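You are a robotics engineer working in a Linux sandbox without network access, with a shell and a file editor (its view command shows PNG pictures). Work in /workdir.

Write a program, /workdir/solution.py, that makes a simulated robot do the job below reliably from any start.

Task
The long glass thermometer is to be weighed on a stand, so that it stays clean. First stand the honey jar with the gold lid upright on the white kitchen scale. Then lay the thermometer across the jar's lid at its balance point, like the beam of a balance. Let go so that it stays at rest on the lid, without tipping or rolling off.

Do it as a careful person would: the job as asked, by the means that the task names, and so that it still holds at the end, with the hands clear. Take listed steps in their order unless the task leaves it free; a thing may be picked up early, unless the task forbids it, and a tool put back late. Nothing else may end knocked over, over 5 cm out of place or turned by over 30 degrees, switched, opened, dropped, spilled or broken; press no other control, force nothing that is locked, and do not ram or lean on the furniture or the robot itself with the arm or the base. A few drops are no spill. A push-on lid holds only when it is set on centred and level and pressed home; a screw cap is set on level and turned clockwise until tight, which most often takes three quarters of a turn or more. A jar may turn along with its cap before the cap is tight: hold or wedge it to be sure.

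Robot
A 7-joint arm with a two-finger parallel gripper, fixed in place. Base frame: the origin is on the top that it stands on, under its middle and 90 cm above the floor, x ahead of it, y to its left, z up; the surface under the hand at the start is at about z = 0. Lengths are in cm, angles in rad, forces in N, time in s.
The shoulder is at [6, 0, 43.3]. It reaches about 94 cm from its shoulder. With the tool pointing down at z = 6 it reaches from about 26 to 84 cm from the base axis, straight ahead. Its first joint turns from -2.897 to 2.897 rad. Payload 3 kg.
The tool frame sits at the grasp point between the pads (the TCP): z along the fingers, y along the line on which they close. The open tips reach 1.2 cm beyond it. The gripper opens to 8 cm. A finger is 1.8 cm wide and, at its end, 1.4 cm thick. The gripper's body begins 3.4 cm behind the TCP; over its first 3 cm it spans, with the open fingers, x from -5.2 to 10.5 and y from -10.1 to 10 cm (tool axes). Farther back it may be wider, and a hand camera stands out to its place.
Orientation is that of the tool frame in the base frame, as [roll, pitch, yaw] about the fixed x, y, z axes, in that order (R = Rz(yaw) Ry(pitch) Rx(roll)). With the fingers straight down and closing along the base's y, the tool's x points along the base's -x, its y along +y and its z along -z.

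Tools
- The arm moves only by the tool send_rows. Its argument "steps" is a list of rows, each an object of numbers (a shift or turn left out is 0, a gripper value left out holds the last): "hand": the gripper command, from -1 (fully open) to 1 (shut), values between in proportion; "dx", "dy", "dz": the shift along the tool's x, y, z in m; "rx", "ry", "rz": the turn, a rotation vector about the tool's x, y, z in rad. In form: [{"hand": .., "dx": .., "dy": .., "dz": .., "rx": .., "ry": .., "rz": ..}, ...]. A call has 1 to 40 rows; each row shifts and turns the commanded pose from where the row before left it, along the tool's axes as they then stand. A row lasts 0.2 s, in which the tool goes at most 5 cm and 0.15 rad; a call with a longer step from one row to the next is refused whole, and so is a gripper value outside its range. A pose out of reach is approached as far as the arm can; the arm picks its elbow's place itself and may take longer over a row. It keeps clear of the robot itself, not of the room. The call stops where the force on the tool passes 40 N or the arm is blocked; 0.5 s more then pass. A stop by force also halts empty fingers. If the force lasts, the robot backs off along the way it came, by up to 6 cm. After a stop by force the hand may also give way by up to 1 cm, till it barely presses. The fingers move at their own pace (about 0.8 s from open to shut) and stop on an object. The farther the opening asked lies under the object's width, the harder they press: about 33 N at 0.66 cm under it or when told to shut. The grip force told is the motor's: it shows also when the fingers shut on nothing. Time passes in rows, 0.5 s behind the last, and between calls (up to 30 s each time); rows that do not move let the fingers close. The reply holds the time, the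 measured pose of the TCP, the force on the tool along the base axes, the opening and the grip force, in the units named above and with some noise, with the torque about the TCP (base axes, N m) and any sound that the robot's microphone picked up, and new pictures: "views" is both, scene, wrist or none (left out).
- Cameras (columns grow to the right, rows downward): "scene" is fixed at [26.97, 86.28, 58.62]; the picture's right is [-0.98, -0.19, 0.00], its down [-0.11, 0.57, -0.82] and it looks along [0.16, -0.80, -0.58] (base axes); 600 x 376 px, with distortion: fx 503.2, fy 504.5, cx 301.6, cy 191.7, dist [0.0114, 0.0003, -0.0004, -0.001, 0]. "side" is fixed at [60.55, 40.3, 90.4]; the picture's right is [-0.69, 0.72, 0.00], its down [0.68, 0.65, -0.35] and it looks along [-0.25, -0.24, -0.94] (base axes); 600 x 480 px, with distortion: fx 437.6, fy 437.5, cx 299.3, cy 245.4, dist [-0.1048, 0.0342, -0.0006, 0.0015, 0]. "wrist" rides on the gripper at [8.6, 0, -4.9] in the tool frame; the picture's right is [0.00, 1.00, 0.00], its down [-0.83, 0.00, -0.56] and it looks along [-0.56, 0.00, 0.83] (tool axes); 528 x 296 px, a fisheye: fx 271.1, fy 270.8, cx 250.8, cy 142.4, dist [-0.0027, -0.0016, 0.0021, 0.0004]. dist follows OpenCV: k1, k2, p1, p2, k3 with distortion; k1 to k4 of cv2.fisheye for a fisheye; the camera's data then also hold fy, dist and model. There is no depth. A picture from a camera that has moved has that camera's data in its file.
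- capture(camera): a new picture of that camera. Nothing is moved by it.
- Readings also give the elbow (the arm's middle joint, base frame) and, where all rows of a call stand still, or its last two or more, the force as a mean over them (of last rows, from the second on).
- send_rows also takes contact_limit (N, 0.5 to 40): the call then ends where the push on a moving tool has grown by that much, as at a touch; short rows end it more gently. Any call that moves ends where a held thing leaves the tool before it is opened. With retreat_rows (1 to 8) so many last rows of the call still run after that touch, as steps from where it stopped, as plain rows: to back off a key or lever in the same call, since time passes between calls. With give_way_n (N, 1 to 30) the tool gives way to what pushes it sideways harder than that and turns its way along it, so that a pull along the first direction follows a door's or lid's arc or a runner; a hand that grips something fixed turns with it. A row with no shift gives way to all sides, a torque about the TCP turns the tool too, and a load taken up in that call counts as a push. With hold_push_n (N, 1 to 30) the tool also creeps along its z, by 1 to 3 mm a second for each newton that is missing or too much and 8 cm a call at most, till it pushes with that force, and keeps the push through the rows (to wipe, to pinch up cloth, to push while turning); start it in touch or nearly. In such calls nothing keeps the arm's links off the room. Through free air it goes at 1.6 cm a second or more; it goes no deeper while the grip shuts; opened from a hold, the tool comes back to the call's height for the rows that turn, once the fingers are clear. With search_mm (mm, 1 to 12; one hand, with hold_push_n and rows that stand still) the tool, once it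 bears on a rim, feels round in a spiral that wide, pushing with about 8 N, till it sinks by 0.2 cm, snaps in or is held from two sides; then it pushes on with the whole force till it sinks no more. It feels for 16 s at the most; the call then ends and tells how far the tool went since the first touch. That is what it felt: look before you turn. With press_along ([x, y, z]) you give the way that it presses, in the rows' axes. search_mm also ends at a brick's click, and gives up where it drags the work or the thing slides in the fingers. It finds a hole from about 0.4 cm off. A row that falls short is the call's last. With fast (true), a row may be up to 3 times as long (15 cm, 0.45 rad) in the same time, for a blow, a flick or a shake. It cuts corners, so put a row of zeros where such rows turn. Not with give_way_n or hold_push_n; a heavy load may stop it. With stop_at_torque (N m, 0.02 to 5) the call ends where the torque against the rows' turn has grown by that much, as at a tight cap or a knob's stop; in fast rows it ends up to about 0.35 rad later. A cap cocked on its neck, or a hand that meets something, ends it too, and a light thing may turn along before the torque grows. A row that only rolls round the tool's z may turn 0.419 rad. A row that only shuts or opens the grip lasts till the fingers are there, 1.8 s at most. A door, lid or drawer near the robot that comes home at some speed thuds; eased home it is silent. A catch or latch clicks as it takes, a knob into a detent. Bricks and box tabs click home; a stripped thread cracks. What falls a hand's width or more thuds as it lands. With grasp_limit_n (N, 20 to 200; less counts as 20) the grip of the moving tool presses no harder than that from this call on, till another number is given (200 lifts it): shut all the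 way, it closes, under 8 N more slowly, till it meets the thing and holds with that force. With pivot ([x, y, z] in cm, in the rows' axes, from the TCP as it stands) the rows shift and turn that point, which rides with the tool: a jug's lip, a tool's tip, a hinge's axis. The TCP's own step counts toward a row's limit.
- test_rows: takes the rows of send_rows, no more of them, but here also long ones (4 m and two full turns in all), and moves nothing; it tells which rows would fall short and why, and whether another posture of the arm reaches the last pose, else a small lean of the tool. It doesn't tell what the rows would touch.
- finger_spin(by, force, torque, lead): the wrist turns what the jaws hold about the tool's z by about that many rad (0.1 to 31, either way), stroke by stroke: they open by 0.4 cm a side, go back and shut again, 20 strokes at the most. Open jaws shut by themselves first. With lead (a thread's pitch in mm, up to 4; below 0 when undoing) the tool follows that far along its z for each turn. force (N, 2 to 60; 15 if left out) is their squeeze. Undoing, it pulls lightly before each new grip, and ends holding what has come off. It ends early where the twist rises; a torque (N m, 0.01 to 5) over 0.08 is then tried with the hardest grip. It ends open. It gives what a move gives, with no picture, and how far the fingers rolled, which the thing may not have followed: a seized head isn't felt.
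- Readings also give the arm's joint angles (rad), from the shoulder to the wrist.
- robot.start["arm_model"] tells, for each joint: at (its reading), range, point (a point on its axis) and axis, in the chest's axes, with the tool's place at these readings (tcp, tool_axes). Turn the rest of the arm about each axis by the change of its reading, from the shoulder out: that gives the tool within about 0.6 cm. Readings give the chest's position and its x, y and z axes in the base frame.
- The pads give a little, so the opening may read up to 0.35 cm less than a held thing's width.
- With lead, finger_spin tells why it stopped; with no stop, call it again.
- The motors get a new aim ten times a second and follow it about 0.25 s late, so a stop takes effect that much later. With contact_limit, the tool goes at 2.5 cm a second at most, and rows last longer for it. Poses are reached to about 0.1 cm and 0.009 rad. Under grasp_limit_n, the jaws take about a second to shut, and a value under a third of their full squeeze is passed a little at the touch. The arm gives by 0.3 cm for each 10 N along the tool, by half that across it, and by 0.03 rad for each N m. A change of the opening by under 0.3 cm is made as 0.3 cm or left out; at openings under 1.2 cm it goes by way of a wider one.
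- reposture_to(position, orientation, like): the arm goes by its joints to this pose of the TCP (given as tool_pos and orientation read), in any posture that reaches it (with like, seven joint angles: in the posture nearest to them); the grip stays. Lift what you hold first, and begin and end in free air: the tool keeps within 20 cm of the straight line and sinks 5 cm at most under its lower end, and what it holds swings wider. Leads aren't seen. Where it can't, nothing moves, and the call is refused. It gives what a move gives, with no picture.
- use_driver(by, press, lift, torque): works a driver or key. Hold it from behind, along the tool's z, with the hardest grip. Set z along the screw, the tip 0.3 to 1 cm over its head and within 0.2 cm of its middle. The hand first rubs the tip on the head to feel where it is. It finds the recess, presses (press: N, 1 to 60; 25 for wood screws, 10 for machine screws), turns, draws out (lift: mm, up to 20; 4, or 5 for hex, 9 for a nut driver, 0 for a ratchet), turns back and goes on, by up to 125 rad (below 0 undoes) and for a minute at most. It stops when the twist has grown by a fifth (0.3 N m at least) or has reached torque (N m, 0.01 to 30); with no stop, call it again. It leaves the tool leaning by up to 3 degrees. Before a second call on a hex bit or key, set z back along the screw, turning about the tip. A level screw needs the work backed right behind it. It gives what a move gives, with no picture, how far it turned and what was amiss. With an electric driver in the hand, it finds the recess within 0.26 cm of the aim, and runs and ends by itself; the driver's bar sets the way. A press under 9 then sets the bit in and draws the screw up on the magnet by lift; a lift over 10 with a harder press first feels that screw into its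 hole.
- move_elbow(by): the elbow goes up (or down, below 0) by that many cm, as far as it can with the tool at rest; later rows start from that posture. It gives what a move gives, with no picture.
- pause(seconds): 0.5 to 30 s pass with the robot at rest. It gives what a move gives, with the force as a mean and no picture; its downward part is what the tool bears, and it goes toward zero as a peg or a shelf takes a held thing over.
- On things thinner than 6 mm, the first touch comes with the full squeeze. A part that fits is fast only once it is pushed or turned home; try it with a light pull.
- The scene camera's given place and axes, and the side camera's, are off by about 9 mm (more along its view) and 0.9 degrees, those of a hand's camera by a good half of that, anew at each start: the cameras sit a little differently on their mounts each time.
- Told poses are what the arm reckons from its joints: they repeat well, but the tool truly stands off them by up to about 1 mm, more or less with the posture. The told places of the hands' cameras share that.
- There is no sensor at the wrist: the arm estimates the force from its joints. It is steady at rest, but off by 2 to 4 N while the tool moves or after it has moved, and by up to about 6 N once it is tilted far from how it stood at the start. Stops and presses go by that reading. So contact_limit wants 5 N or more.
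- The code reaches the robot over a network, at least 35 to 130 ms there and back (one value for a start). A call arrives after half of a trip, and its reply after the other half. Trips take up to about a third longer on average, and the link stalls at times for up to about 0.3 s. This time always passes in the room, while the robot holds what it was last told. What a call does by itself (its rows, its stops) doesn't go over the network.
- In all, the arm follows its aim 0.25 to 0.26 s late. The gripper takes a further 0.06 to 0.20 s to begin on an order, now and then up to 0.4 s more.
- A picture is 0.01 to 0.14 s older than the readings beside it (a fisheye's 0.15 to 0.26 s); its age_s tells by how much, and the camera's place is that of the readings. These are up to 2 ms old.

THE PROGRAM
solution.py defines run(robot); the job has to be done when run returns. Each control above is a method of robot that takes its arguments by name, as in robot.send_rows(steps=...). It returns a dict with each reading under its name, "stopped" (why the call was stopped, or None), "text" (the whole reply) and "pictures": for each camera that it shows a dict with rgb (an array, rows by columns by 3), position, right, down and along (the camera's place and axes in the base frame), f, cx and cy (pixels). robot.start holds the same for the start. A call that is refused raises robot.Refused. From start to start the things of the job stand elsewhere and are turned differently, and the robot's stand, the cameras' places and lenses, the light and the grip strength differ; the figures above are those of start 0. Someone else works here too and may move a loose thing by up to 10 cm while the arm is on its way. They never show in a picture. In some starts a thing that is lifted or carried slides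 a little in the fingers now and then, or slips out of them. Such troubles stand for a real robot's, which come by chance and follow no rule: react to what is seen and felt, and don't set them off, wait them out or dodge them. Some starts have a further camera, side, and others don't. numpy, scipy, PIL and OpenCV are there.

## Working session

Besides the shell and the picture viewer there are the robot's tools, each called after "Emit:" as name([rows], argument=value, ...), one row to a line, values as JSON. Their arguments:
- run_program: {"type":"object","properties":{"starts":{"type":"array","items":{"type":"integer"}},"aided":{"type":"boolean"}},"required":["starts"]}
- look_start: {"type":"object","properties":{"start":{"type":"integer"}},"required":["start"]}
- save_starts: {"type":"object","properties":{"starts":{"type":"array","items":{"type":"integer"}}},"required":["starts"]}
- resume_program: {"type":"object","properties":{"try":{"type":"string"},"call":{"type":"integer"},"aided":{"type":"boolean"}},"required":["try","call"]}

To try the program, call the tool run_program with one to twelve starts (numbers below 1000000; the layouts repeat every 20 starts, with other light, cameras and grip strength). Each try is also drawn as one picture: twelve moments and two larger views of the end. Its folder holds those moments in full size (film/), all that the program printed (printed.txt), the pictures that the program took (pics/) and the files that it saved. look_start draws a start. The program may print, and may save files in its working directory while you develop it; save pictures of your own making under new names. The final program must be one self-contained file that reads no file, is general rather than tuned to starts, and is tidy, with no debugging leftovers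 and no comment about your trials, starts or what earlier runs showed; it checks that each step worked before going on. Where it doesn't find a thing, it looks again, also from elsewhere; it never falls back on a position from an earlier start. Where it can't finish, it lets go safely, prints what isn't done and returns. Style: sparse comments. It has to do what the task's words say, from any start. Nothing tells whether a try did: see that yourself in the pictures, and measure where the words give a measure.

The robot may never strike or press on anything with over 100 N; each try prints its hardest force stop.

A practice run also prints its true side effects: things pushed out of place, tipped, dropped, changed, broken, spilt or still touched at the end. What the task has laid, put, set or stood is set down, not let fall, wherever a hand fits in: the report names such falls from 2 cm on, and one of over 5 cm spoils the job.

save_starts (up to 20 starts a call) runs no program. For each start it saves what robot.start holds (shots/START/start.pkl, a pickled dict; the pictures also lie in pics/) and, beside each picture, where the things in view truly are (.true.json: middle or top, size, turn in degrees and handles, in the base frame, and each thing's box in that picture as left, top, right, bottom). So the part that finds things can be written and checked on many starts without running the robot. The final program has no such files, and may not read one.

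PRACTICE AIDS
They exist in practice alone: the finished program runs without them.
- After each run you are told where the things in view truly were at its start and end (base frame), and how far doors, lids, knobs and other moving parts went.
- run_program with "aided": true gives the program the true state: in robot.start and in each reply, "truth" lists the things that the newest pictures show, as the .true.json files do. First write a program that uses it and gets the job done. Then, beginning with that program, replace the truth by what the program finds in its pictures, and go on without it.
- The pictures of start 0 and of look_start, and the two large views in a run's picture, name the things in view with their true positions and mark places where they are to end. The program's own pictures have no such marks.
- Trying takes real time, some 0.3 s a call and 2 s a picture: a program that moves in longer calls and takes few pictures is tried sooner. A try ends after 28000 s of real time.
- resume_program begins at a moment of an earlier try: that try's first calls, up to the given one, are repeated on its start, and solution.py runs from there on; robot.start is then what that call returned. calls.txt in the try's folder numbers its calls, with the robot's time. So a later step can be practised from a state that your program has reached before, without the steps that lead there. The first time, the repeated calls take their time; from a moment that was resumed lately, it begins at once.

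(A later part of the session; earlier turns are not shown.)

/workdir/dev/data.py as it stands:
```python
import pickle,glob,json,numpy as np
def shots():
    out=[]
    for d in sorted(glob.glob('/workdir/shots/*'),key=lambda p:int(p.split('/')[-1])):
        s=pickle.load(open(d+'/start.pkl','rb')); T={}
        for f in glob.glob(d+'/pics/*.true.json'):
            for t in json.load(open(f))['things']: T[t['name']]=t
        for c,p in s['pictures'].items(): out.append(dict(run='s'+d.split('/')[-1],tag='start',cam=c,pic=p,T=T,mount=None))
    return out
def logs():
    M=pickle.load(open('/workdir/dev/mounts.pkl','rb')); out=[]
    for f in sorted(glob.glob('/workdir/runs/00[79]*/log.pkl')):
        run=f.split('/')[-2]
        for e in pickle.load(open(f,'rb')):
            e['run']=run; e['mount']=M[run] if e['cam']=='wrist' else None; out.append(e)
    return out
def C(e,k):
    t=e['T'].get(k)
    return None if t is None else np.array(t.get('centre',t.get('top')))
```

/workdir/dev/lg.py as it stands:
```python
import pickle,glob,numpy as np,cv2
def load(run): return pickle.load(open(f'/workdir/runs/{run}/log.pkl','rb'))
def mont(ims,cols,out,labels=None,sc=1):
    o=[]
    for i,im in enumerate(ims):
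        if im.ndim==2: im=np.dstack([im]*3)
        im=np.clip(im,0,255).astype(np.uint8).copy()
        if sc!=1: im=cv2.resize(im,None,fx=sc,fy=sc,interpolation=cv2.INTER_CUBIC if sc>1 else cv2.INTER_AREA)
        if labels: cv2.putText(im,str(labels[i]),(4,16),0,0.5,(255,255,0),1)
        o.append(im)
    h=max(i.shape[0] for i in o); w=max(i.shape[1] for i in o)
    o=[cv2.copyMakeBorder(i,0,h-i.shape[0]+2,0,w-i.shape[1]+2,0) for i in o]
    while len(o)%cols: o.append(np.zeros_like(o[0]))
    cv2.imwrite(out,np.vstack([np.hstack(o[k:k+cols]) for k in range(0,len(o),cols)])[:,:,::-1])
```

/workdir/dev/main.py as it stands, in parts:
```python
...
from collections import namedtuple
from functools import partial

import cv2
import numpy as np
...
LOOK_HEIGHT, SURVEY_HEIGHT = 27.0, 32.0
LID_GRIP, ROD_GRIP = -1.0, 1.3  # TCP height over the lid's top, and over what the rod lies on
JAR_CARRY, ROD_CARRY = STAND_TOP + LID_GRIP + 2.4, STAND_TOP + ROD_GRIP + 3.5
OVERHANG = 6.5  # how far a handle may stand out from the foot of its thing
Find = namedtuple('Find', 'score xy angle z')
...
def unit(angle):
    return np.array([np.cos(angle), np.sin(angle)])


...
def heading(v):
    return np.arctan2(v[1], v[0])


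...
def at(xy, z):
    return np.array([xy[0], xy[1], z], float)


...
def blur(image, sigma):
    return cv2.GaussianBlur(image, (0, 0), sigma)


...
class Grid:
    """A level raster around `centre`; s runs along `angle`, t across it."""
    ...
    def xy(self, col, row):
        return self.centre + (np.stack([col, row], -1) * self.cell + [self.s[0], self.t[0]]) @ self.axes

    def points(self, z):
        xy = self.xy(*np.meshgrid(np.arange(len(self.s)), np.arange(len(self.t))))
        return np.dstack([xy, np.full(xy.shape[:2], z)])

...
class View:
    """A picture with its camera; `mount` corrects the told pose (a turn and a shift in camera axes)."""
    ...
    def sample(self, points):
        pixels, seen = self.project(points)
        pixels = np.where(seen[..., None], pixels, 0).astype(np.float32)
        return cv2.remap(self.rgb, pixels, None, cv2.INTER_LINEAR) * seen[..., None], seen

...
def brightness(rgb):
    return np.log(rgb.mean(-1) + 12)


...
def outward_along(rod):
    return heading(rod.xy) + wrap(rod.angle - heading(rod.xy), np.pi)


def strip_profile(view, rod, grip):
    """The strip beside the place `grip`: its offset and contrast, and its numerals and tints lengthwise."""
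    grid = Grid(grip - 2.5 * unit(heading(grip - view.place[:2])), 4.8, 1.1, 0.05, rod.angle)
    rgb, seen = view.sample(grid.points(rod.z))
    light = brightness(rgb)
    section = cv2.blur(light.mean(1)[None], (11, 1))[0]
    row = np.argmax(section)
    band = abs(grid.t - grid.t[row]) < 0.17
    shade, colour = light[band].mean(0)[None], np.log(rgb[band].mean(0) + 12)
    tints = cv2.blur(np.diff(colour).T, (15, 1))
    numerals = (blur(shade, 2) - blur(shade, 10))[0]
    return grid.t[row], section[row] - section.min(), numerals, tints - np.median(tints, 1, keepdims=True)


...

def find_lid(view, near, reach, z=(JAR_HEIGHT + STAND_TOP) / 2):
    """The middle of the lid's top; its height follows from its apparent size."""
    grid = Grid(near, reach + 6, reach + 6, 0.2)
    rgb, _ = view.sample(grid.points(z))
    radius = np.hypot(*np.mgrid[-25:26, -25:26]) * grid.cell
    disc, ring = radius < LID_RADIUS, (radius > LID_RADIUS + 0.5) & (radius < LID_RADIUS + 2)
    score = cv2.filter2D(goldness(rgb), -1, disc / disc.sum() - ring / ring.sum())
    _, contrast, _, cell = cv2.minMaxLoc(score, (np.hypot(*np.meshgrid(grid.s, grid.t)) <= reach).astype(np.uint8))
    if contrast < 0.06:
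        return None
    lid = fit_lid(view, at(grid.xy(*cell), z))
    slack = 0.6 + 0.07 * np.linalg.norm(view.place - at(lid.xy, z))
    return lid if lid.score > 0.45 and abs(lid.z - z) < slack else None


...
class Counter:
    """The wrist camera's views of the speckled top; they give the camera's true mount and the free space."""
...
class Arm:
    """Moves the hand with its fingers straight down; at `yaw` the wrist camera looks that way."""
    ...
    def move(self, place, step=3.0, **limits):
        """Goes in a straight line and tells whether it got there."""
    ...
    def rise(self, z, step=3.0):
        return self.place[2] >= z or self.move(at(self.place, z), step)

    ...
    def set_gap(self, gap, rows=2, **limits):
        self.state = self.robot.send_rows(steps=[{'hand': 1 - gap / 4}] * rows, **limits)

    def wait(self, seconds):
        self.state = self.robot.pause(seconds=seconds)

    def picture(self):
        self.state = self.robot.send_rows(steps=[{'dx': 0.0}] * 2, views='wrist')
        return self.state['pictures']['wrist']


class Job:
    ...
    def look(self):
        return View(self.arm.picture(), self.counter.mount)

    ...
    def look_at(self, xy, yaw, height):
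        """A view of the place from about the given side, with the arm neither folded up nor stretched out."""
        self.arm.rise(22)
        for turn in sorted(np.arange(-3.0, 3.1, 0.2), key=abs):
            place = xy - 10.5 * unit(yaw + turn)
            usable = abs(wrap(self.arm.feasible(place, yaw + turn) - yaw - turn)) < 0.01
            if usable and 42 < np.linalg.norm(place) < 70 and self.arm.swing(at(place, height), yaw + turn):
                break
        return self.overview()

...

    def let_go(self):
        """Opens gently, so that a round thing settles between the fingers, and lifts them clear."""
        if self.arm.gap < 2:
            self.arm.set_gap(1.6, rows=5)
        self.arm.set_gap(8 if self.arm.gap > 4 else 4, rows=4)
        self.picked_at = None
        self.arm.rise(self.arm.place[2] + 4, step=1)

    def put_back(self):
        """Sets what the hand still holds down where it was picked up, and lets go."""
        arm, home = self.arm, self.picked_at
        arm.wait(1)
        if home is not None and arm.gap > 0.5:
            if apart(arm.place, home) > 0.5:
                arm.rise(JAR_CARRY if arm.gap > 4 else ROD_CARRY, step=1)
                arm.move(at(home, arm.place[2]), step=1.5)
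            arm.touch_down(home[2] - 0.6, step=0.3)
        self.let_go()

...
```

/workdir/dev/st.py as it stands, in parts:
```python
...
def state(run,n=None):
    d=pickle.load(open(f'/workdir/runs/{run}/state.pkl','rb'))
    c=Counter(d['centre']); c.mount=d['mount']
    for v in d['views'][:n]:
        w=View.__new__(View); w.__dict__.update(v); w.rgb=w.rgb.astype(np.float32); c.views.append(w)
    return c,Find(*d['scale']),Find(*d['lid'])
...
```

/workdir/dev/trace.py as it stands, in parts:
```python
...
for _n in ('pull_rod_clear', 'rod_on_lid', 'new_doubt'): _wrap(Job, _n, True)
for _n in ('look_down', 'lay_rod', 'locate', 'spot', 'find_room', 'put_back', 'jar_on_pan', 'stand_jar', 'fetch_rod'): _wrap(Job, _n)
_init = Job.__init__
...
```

```bash
cd /workdir && cat > dev/x3.py <<'EOF'

def offset(arm):
    view = View(arm.picture())
    lid = find_lid(view, arm.place, 3, 10.0)
    return np.full(3, np.nan) if lid is None else (at(lid.xy, lid.z) - arm.place) @ arm.axes

def turn(robot, arm, a):
    n = int(np.ceil(abs(a) / 0.14))
    robot.send_rows(steps=[{'rz': a / n}] * n); arm.axes = arm.axes @ Rotation.from_rotvec([0, 0, a]).as_matrix()

def run(robot):
    arm = Arm(robot)
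    home = arm.place.copy()
    for force, z in CASES:
        out = []; ref = None; sign = 1 if CASES.index((force, z)) % 2 == 0 else -1
        arm.move(at(home, z))
        for k in range(20):
            turn(robot, arm, sign * 0.043)
            arm.set_gap(0, grasp_limit_n=force)
            g, f = arm.gap, arm.state['grasp_force']
            if ref is None: ref = offset(arm)
            arm.set_gap(8, rows=4)
            d = offset(arm) - ref
            out.append((g, f, d[1], d[0]))
        out = np.array(out)
        print(force, z, 'gap %.2f..%.2f' % (out[:, 0].min(), out[:, 0].max()), 'caught', [round(v, 2) for v in out[:, 2].tolist() if not abs(v) < 0.2], 'x', out[-1, 3].round(2))
CASES = [(200, 8.6), (200, 8.85), (200, 9.1), (200, 9.35), (200, 9.6), (200, 9.85)]
EOF
cat dev/main.py dev/x3.py > solution.py
```

```text
(no output)
```

Emit:
resume_program(try="012_start22", call=18)

```text
start 22: the program ran to its end; ended at 664 s after 492 calls; force stops 0; side effects: none; picture: runs/017_start22/film.png
truly, at the start (base frame, cm): honey jar middle [53.7, 37.8, 4.8], turned 118.0 degrees; kitchen scale pan top [33.1, 23.5, 1.8], turned -135.0 degrees; lab thermometer middle [58.5, 23.1, 0.6], turned 69.0 degrees; lid middle [53.7, 37.8, 9.3], turned 118.0 degrees; kitchen scale tare button middle [21.8, 26.9, 1.9], slid to -0.0 (shut 0.0, open 0.2); kitchen scale middle [31.8, 24.7, 0.9], turned -135.0 degrees
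truly, at the end (base frame, cm): honey jar middle [53.6, 37.8, 4.8], turned 112.0 degrees; kitchen scale pan top [33.1, 23.5, 1.8], turned -135.0 degrees; lab thermometer middle [58.5, 23.1, 0.6], turned 69.0 degrees; lid middle [53.6, 37.8, 9.3], turned 112.0 degrees; kitchen scale middle [31.8, 24.7, 0.9], turned -135.0 degrees; kettle switch middle [70.2, 16.8, 3.8], turned to 0.0 degrees (shut 0.0, open 14.0); measuring jug middle [85.9, 36.4, 7.3], turned -135.0 degrees; kitchen scale tare button middle [21.8, 26.9, 1.9], slid to -0.0 (shut 0.0, open 0.2); tea towel middle [76.5, 62.3, 0.3], its own corners [[71.4, 81.9, 0.1], [71.2, 81.4, 0.3], [71.8, 81.1, 0.4], [72.1, 80.8, 0.6]], 26% lying open; kettle middle [75.1, 8.1, 11.4], turned -165.0 degrees; narrow top drawer middle [32.5, 17.0, -15.2], slid to 0.0 (shut 0.0, open 42.0); kettle base middle [78.1, 9.0, 1.2], turned -165.0 degrees; kettle lid middle [77.8, 8.8, 21.5], turned to -0.0 degrees (shut 0.0, open 82.0)
truly, parts that move: kitchen scale tare button slides from 0 (shut) to 2 (open) mm: -0 at the start, -0 to -0 on the way, -0 at the end; kettle switch turns from 0 (shut) to 14 (open) degrees: 0 at the start, 0 to 0 on the way, 0 at the end; narrow top drawer slides from 0 (shut) to 420 (open) mm: 0 at the start, 0 to 0 on the way, 0 at the end; kettle lid turns from 0 (shut) to 82 (open) degrees: -0 at the start, -0 to -0 on the way, -0 at the end
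200 8.6 gap 5.80..5.96 caught [] x -0.25
200 8.85 gap 5.80..5.96 caught [] x 0.0
200 9.1 gap 5.80..5.96 caught [-1.04, -0.57, 1.04] x 0.17
200 9.35 gap 5.80..5.91 caught [] x 0.03
200 9.6 gap 5.78..5.87 caught [] x 0.04
200 9.85 gap 5.78..5.87 caught [] x 0.03
```

```bash
cd /workdir && sed -i 's/^CASES = .*/CASES = [(200, 8.5), (200, 8.7), (200, 8.78), (200, 8.93), (200, 9.02), (200, 9.2), (22, 9.06), (22, 9.12), (22, 9.17), (22, 9.1)]/' dev/x3.py && cat dev/main.py dev/x3.py > solution.py; tail -1 solution.py
```

```text
CASES = [(200, 8.5), (200, 8.7), (200, 8.78), (200, 8.93), (200, 9.02), (200, 9.2), (22, 9.06), (22, 9.12), (22, 9.17), (22, 9.1)]
```

Emit:
resume_program(try="012_start22", call=18)

```text
start 22: the program ran to its end; ended at 1105 s after 820 calls; force stops 0; side effects: none; picture: runs/018_start22/film.png
truly, at the start (base frame, cm): honey jar middle [53.7, 37.8, 4.8], turned 118.0 degrees; kitchen scale pan top [33.1, 23.5, 1.8], turned -135.0 degrees; lab thermometer middle [58.5, 23.1, 0.6], turned 69.0 degrees; lid middle [53.7, 37.8, 9.3], turned 118.0 degrees; kitchen scale tare button middle [21.8, 26.9, 1.9], slid to -0.0 (shut 0.0, open 0.2); kitchen scale middle [31.8, 24.7, 0.9], turned -135.0 degrees
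truly, at the end (base frame, cm): honey jar middle [53.9, 38.0, 4.8], turned 95.0 degrees; kitchen scale pan top [33.1, 23.5, 1.8], turned -135.0 degrees; lab thermometer middle [58.5, 23.1, 0.6], turned 69.0 degrees; lid middle [53.9, 38.0, 9.3], turned 95.0 degrees; kitchen scale middle [31.8, 24.7, 0.9], turned -135.0 degrees; kettle switch middle [70.2, 16.8, 3.8], turned to 0.0 degrees (shut 0.0, open 14.0); measuring jug middle [85.9, 36.4, 7.3], turned -135.0 degrees; kitchen scale tare button middle [21.8, 26.9, 1.9], slid to -0.0 (shut 0.0, open 0.2); tea towel middle [76.5, 62.3, 0.3], its own corners [[71.4, 81.9, 0.1], [71.2, 81.4, 0.3], [71.8, 81.1, 0.4], [72.1, 80.8, 0.6]], 26% lying open; kettle middle [75.1, 8.1, 11.4], turned -165.0 degrees; narrow top drawer middle [32.5, 17.0, -15.2], slid to 0.0 (shut 0.0, open 42.0); kettle base middle [78.1, 9.0, 1.2], turned -165.0 degrees; kettle lid middle [77.8, 8.8, 21.5], turned to -0.0 degrees (shut 0.0, open 82.0)
truly, parts that move: kitchen scale tare button slides from 0 (shut) to 2 (open) mm: -0 at the start, -0 to -0 on the way, -0 at the end; kettle switch turns from 0 (shut) to 14 (open) degrees: 0 at the start, 0 to 0 on the way, 0 at the end; narrow top drawer slides from 0 (shut) to 420 (open) mm: 0 at the start, 0 to 0 on the way, 0 at the end; kettle lid turns from 0 (shut) to 82 (open) degrees: -0 at the start, -0 to -0 on the way, -0 at the end
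200 8.5 gap 5.82..5.96 caught [] x -0.41
200 8.7 gap 5.80..5.96 caught [] x -0.05
200 8.78 gap 5.80..5.96 caught [] x 0.02
200 8.93 gap 5.80..5.96 caught [] x 0.04
200 9.02 gap 5.80..5.96 caught [] x 0.06
200 9.2 gap 5.83..5.91 caught [] x 0.01
22 9.06 gap 5.80..5.96 caught [0.96] x 0.09
22 9.12 gap 5.82..5.92 caught [] x 0.02
22 9.17 gap 5.85..5.91 caught [] x -0.07
22 9.1 gap 5.80..5.96 caught [-1.19, -0.3] x 0.0
```

```bash
cd /workdir && cat > dev/x4.py <<'EOF'

def offset(arm):
    view = View(arm.picture())
    lid = find_lid(view, arm.place, 3, 11.8)
    return None if lid is None else (((at(lid.xy, lid.z) - arm.place) @ arm.axes).round(2).tolist(), round(lid.z, 2), arm.state['ft_force'], arm.state['tool_pos'], arm.gap)

def run(robot):
    arm = Arm(robot)
    print('held', offset(arm))
    arm.set_gap(8, rows=4)
    print('open', offset(arm))
    print(arm.move(arm.place - [0, 0, 0.4], step=0.2), arm.state['ft_force'])
    print('down', offset(arm))
    arm.move(arm.place + [0, 0, 1.2], step=0.4)
    print('up', offset(arm))
EOF
cat dev/main.py dev/x4.py > solution.py; cd dev; python3 - <<'EOF'
from main import *
import glob,json
rows=[]
for f in sorted(glob.glob('/workdir/shots/*/pics/000_wrist.json'))+sorted(glob.glob('/workdir/runs/012*/pics/000_wrist.json')):
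    p=json.load(open(f)); rows.append((f.split('/')[3],round(p['f']),round(p['cx']),round(p['cy']),p['position'],p['along']))
for r in rows: print(r[:4],np.round(np.degrees(np.arccos(-r[5][2])),1),end='; ')
EOF
```

```text
('0', 271, 251, 142) 34.2; ('1', 271, 251, 142) 34.1; ('10', 271, 251, 142) 34.2; ('11', 271, 251, 142) 34.3; ('12', 271, 251, 142) 34.2; ('13', 271, 251, 142) 34.3; ('14', 271, 251, 142) 34.2; ('15', 271, 251, 142) 34.2; ('16', 271, 251, 142) 34.3; ('17', 271, 251, 142) 34.1; ('18', 271, 251, 142) 34.2; ('19', 271, 251, 142) 34.2; ('2', 271, 251, 142) 34.2; ('3', 271, 251, 142) 34.3; ('4', 271, 251, 142) 34.3; ('5', 271, 251, 142) 34.2; ('6', 271, 251, 142) 34.1; ('7', 271, 251, 142) 34.2; ('8', 271, 251, 142) 34.2; ('9', 271, 251, 142) 34.1; ('012_start20', 271, 251, 142) 34.2; ('012_start22', 271, 251, 142) 34.3; ('012_start23', 271, 251, 142) 34.1; ('012_start24', 271, 251, 142) 34.2; ('012_start25', 271, 251, 142) 34.2; ('012_start27', 271, 251, 142) 34.2; ('012_start32', 271, 251, 142) 34.2; ('012_start33', 271, 251, 142) 34.2; ('012_start37', 271, 251, 142) 34.2; ('012_start39', 271, 251, 142) 34.1; 
```

Emit:
resume_program(try="012_start22", call=28)

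```text
start 22: the program ran to its end; ended at 60 s after 7 calls; force stops 0; side effects: honey jar/cap is still touched; picture: runs/019_start22/film.png
truly, at the start (base frame, cm): honey jar middle [53.7, 37.8, 4.8], turned 118.0 degrees; kitchen scale pan top [33.1, 23.5, 1.8], turned -135.0 degrees; lab thermometer middle [58.5, 23.1, 0.6], turned 69.0 degrees; lid middle [53.7, 37.8, 9.3], turned 118.0 degrees; kitchen scale tare button middle [21.8, 26.9, 1.9], slid to -0.0 (shut 0.0, open 0.2); kitchen scale middle [31.8, 24.7, 0.9], turned -135.0 degrees
truly, at the end (base frame, cm): honey jar middle [33.8, 22.4, 6.7], turned 117.0 degrees; kitchen scale pan top [33.1, 23.5, 1.8], turned -135.0 degrees; lab thermometer middle [58.5, 23.1, 0.6], turned 69.0 degrees; lid middle [33.7, 22.5, 11.1], turned 117.0 degrees; kitchen scale middle [31.8, 24.7, 0.9], turned -135.0 degrees; kitchen scale tare button middle [21.8, 26.9, 1.9], slid to -0.0 (shut 0.0, open 0.2); narrow top drawer middle [32.5, 17.0, -15.2], slid to 0.0 (shut 0.0, open 42.0); kettle switch middle [70.2, 16.8, 3.8], turned to 0.0 degrees (shut 0.0, open 14.0)
truly, parts that move: kitchen scale tare button slides from 0 (shut) to 2 (open) mm: -0 at the start, -0 to -0 on the way, -0 at the end; narrow top drawer slides from 0 (shut) to 420 (open) mm: 0 at the start, 0 to 0 on the way, 0 at the end; kettle switch turns from 0 (shut) to 14 (open) degrees: 0 at the start, 0 to 0 on the way, 0 at the end
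held ([0.63, 0.28, -1.03], np.float64(12.02), [0.1, 0.2, -5.6], [33.11, 23.36, 10.98], 5.85)
open ([0.62, -0.74, -0.98], np.float64(11.97), [-0.4, 0.4, -0.7], [33.12, 23.39, 10.93], 7.93)
True [-1.6, -1.0, 7.5]
down ([0.59, -0.75, -1.38], np.float64(11.97), [-1.6, -0.9, 7.4], [33.17, 23.39, 10.89], 7.95)
up ([0.65, -0.76, -0.25], np.float64(12.04), [0.8, -0.5, -1.3], [33.18, 23.41, 11.74], 7.96)
```

```bash
cd /workdir/dev && cat t12.py | head -30; cat > t15.py <<'EOF'
from main import *
from lg import mont
import glob,json,pickle,re
def views(run):
    m=pickle.load(open(f'/workdir/runs/{run}/state.pkl','rb'))['mount']; out=[]
    for f in sorted(glob.glob(f'/workdir/runs/{run}/pics/*wrist.json')):
        p=json.load(open(f)); p['rgb']=cv2.imread(f[:-4]+'png')[:,:,::-1]; out.append(View(p,m))
    return out
def pairs():
    for d in sorted(glob.glob('/workdir/runs/01[012]_*')+glob.glob('/workdir/runs/02*')):
        run=d.split('/')[-1]
        try: L=[l for l in open(d+'/trace.txt') if 'rod_stayed' in l]
        except FileNotFoundError: continue
        V=views(run); ks=[k for k,v in enumerate(V) if v.told_place[2]<7]
        for k,l in zip(ks,L):
            n=list(map(float,re.findall(r'-?\d+\.?\d*',l.split('rod_stayed')[1])))
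            yield run,V[k-1],V[k],Find(n[0],np.array(n[1:3]),np.radians(n[3]),0.55),np.array(n[5:7]),l.split()[-1]
if __name__=='__main__':
    ims=[];lab=[]
    for run,a,b,rod,grip,res in pairs():
        (t0,c0,n0,x0),(t1,c1,n1,x1)=(strip_profile(v,rod,grip) for v in (a,b))
        print(run,res,'t %.2f %.2f c %.2f %.2f'%(t0,t1,c0,c1),'shift',np.argmax(np.correlate(n0,n1[18:-18]))-18,'tint %.3f'%abs(x1-x0).max(),'at',np.unravel_index(abs(x1-x0).argmax(),x0.shape)[1])
        if res=='False':
            for v in (a,b):
                g=Grid(grip-2.5*unit(heading(grip-v.place[:2])),7,1.4,0.025,rod.angle); ims.append(v.sample(g.points(rod.z))[0]*1.5); lab.append(run)
    mont(ims,2,'a.png',lab)
EOF
python3 t15.py
```

```text
from main import *
from data import *
TH='lab thermometer'
W=[e for e in logs() if e['cam']=='wrist' and e['run']!='007_start4']
for a,b in zip(W,W[1:]):
    if a['tag']=='rod8' and b['tag']=='rod1' and b['p'][2]<2:
        mv=C(b,TH)-C(a,TH); ang=np.radians(a['T'][TH]['yaw']); rod=Find(1,C(a,TH)[:2],ang,0.55)
        va,vb=View(a['pic'],a['mount']),View(b['pic'],b['mount']); g=b['p'][:2]
        (t0,c0,n0,x0),(t1,c1,n1,x1)=strip_profile(va,rod,g),strip_profile(vb,rod,g)
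        print(a['run'],mv[:2].round(1),rod_stayed(va,vb,rod,g),'t %.2f %.2f c %.2f %.2f'%(t0,t1,c0,c1),np.argmax(np.correlate(n0,n1[18:-18]))-18,abs(x1-x0).max(1).round(3))
010_start15 False t -0.05 -0.05 c 1.07 0.13 shift -4 tint 0.481 at 179
010_start15 True t -0.05 0.00 c 0.25 0.19 shift -2 tint 0.378 at 10
010_start15 True t -0.05 -0.05 c 1.14 1.11 shift -1 tint 0.040 at 192
010_start9 False t 0.00 0.00 c 0.70 0.67 shift -1 tint 0.225 at 97
010_start9 False t 0.05 0.00 c 0.63 0.60 shift -1 tint 0.275 at 86
010_start9 True t 0.00 0.05 c 1.17 1.13 shift -1 tint 0.019 at 3
011_start1 True t -0.10 -0.10 c 1.11 1.12 shift 0 tint 0.053 at 0
011_start15 True t -0.05 -0.05 c 1.16 1.10 shift 0 tint 0.038 at 192
011_start6 True t -0.10 -0.15 c 1.13 1.09 shift 2 tint 0.055 at 192
011_start8 True t 0.00 -0.05 c 1.13 1.08 shift 0 tint 0.014 at 0
012_start20 True t 0.05 0.10 c 1.18 1.10 shift -1 tint 0.017 at 0
012_start23 True t 0.00 0.00 c 1.15 1.05 shift -1 tint 0.026 at 13
012_start24 False t -0.15 -0.15 c 1.06 1.10 shift 0 tint 0.145 at 192
012_start24 False t -0.15 -0.10 c 1.07 1.08 shift 0 tint 0.136 at 191
012_start25 False t -0.25 -0.25 c 1.01 1.01 shift 1 tint 0.143 at 8
012_start25 False t -0.25 -0.25 c 1.01 0.97 shift 0 tint 0.211 at 12
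012_start32 True t 0.10 0.10 c 1.21 1.15 shift -1 tint 0.042 at 186
012_start33 True t 0.15 0.10 c 1.23 1.14 shift -1 tint 0.020 at 14
012_start37 False t -0.15 -0.15 c 1.13 1.06 shift 0 tint 0.094 at 192
012_start37 False t -0.15 -0.20 c 1.13 1.05 shift -1 tint 0.116 at 191
```

View /workdir/dev/a.png

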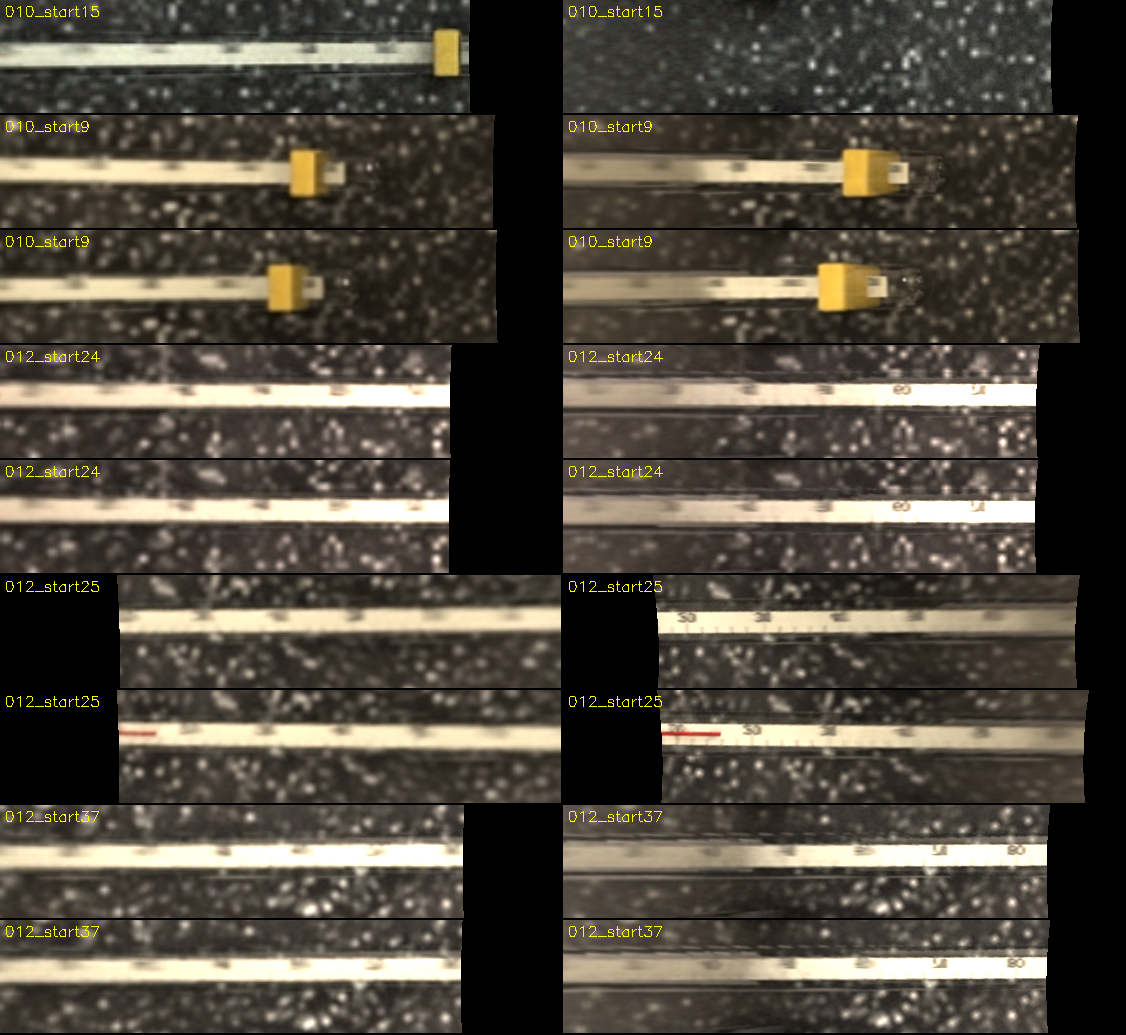

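```bash
cd /workdir/dev && python3 - <<'EOF'
s=open('main.py').read()
def rep(a,b):
    global s
    assert s.count(a)==1,a
    s=s.replace(a,b)
rep("LID_GRIP, ROD_GRIP = -1.0, 1.3","LID_GRIP, ROD_GRIP = -1.35, 1.3")
rep("STAND_TOP + LID_GRIP + 2.4","STAND_TOP + LID_GRIP + 2.7")
a=s.index("def strip_profile"); b=s.index("def find_lid")
s=s[:a]+'''def strip_profile(rgb, t):
    """The strip's offset and contrast in a top-down picture, and its numerals and tints lengthwise."""
    light = brightness(rgb)
    section = cv2.blur(light.mean(1)[None], (11, 1))[0]
    row = np.argmax(section)
    band = abs(t - t[row]) < 0.17
    shade, colour = light[band].mean(0)[None], np.log(rgb[band].mean(0) + 12)
    tints = cv2.blur(np.diff(colour).T, (15, 1))
    numerals = (blur(shade, 2) - blur(shade, 10))[0]
    return t[row], section[row] - section.min(), numerals, tints - np.median(tints, 1, keepdims=True)


def rod_stayed(before, after, rod, grip):
    """Whether two close views show the rod in the same place, lengthwise too."""
    grid = Grid(grip - 3 * unit(outward_along(rod)), 4.8, 1.1, 0.05, rod.angle)
    pictures, seen = zip(*(view.sample(grid.points(rod.z)) for view in (before, after)))
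    (t0, contrast0, numerals0, tints0), (t1, contrast1, numerals1, tints1) = (
        strip_profile(rgb[:, np.all(seen, (0, 1))], grid.t) for rgb in pictures)
    if contrast0 < 0.5:
        return True
    shift = np.argmax(np.correlate(numerals0, numerals1[18:-18])) - 18
    return contrast1 > contrast0 / 2 and abs(t1 - t0) < 0.4 and abs(shift) < 8 and abs(tints1 - tints0).max() < 0.08


'''+s[b:]
rep("""        for turn in sorted(np.arange(-3.0, 3.1, 0.2), key=abs):
            place = xy - 10.5 * unit(yaw + turn)
""","""        for distance, turn in product((10.5, 15, 21), sorted(np.arange(-3.0, 3.1, 0.2), key=abs)):
            place = xy - distance * unit(yaw + turn)
""")
rep("from functools import partial\n","from functools import partial\nfrom itertools import product\n")
a=s.index("    def let_go(self):"); b=s.index("    def put_back(self):")
s=s[:a]+'''    def release_jar(self):
        """Opens and lifts a little; a lid that clings to a pad is pressed off it."""
        arm, rest = self.arm, self.arm.place
        arm.set_gap(8, rows=4)
        for press in (0.4, 0.5, 0.6, 0.7):
            before = find_lid(self.look(), rest, 3, rest[2] - LID_GRIP)
            arm.move(rest + [0, 0, 1.2], step=0.4)
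            after = find_lid(self.look(), rest, 3, rest[2] - LID_GRIP)
            if before and after and after.z < before.z + 0.5:
                return
            arm.move(rest - [0, 0, press], step=0.3)

    def let_go(self):
        """Opens gently, so that a round thing settles between the fingers, and lifts them clear."""
        arm = self.arm
        if arm.gap < 2:
            arm.set_gap(1.6, rows=5)
            arm.set_gap(4, rows=4)
        elif self.picked_at is not None:
            self.release_jar()
        self.picked_at = None
        arm.rise(arm.place[2] + 4, step=1)

'''+s[b:]
open('main.py','w').write(s)
t=open('t15.py').read()
t=t[:t.index("if __name__")]+'''if __name__=='__main__':
    import main
    for run,a,b,rod,grip,res in pairs():
        P=[]; f=strip_profile
        main.strip_profile=lambda *x:(P.append(f(*x)),P[-1])[1]
        r=rod_stayed(a,b,rod,grip); main.strip_profile=f
        (t0,c0,n0,x0),(t1,c1,n1,x1)=P
        print(run,res,r,len(n0),'t %.2f %.2f c %.2f %.2f'%(t0,t1,c0,c1),'shift',np.argmax(np.correlate(n0,n1[18:-18]))-18,'tint %.3f'%abs(x1-x0).max(),'at',np.unravel_index(abs(x1-x0).argmax(),x0.shape)[1])
'''
open('t15.py','w').write(t)
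EOF
python3 t15.py
cat > x5.py <<'EOF'

def run(robot):
    job = Job(robot)
    job.counter = Counter((40, 30))
    job.picked_at = job.arm.place
    _fl = find_lid
    def fl(*a):
        r = _fl(*a); print(r and (r.xy.round(2), round(r.z, 2)), job.arm.state['tool_pos'], job.arm.state['ft_force']); return r
    globals()['find_lid'] = fl
    job.let_go()
    job.arm.rise(22); job.arm.wait(2)
EOF
cat main.py x5.py > ../solution.py
```

```text
010_start15 False False 181 t -0.05 -0.05 c 1.09 0.14 shift -5 tint 0.482 at 169
010_start15 True True 180 t 0.00 0.05 c 0.21 0.19 shift -2 tint 0.471 at 0
010_start15 True True 180 t 0.00 0.00 c 1.17 1.14 shift -1 tint 0.011 at 0
010_start9 False False 193 t 0.00 0.00 c 0.64 0.63 shift -1 tint 0.228 at 87
010_start9 False False 193 t 0.00 0.00 c 0.57 0.57 shift -1 tint 0.273 at 76
010_start9 True True 193 t 0.00 0.05 c 1.17 1.15 shift 0 tint 0.016 at 0
011_start1 True True 187 t 0.00 0.00 c 1.09 1.13 shift 0 tint 0.056 at 3
011_start15 True True 180 t 0.00 -0.05 c 1.16 1.13 shift 0 tint 0.016 at 3
011_start6 True True 170 t 0.00 -0.05 c 1.21 1.12 shift 0 tint 0.016 at 17
011_start8 True True 183 t -0.05 -0.05 c 1.13 1.10 shift 0 tint 0.012 at 22
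012_start20 True True 190 t 0.00 0.00 c 1.17 1.12 shift 0 tint 0.014 at 0
012_start23 True True 183 t 0.00 -0.05 c 1.16 1.06 shift -1 tint 0.025 at 4
012_start24 False True 171 t 0.00 0.00 c 1.14 1.13 shift 0 tint 0.019 at 169
012_start24 False True 170 t 0.00 0.00 c 1.14 1.13 shift 0 tint 0.011 at 2
012_start25 False True 166 t 0.00 0.05 c 1.11 1.09 shift 2 tint 0.011 at 163
012_start25 False True 167 t 0.00 0.00 c 1.09 1.07 shift 0 tint 0.072 at 0
012_start32 True True 181 t 0.00 0.00 c 1.21 1.16 shift -1 tint 0.008 at 20
012_start33 True True 189 t 0.00 0.00 c 1.22 1.15 shift 0 tint 0.018 at 16
012_start37 False True 178 t 0.00 0.00 c 1.16 1.09 shift -1 tint 0.020 at 4
012_start37 False True 177 t -0.05 -0.05 c 1.16 1.08 shift -1 tint 0.021 at 0
```

Emit:
resume_program(try="012_start22", call=28)

```text
start 22: the program ran to its end; ended at 67 s after 11 calls; force stops 0; side effects: none; picture: runs/020_start22/film.png
truly, at the start (base frame, cm): honey jar middle [53.7, 37.8, 4.8], turned 118.0 degrees; kitchen scale pan top [33.1, 23.5, 1.8], turned -135.0 degrees; lab thermometer middle [58.5, 23.1, 0.6], turned 69.0 degrees; lid middle [53.7, 37.8, 9.3], turned 118.0 degrees; kitchen scale tare button middle [21.8, 26.9, 1.9], slid to -0.0 (shut 0.0, open 0.2); kitchen scale middle [31.8, 24.7, 0.9], turned -135.0 degrees
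truly, at the end (base frame, cm): honey jar middle [33.7, 22.5, 6.6], turned 115.0 degrees; kitchen scale pan top [33.1, 23.5, 1.8], turned -135.0 degrees; lab thermometer middle [58.5, 23.1, 0.6], turned 69.0 degrees; lid middle [33.7, 22.5, 11.1], turned 115.0 degrees; kitchen scale middle [31.8, 24.7, 0.9], turned -135.0 degrees; kitchen scale tare button middle [21.8, 26.9, 1.9], slid to -0.0 (shut 0.0, open 0.2); narrow top drawer middle [32.5, 17.0, -15.2], slid to 0.0 (shut 0.0, open 42.0); kettle switch middle [70.2, 16.8, 3.8], turned to 0.0 degrees (shut 0.0, open 14.0)
truly, parts that move: kitchen scale tare button slides from 0 (shut) to 2 (open) mm: -0 at the start, -0 to -0 on the way, -0 at the end; narrow top drawer slides from 0 (shut) to 420 (open) mm: 0 at the start, 0 to 0 on the way, 0 at the end; kettle switch turns from 0 (shut) to 14 (open) degrees: 0 at the start, 0 to 0 on the way, 0 at the end
(array([33.02, 22.39]), np.float64(11.98)) [33.16, 23.36, 10.93] [-0.3, 0.8, -0.7]
(array([33.  , 22.37]), np.float64(13.02)) [33.08, 23.36, 12.0] [0.0, -1.0, -5.1]
(array([33.01, 22.39]), np.float64(11.96)) [33.13, 23.36, 10.56] [0.9, -1.1, 0.8]
(array([33.02, 22.38]), np.float64(12.0)) [33.16, 23.37, 12.09] [0.3, 0.0, -0.7]
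```

```bash
cd /workdir/dev && sed -i "s/'stand_jar', 'fetch_rod')/'stand_jar', 'fetch_rod', 'release_jar')/" trace.py && cat main.py trace.py > ../solution.py
```

```text
(no output)
```

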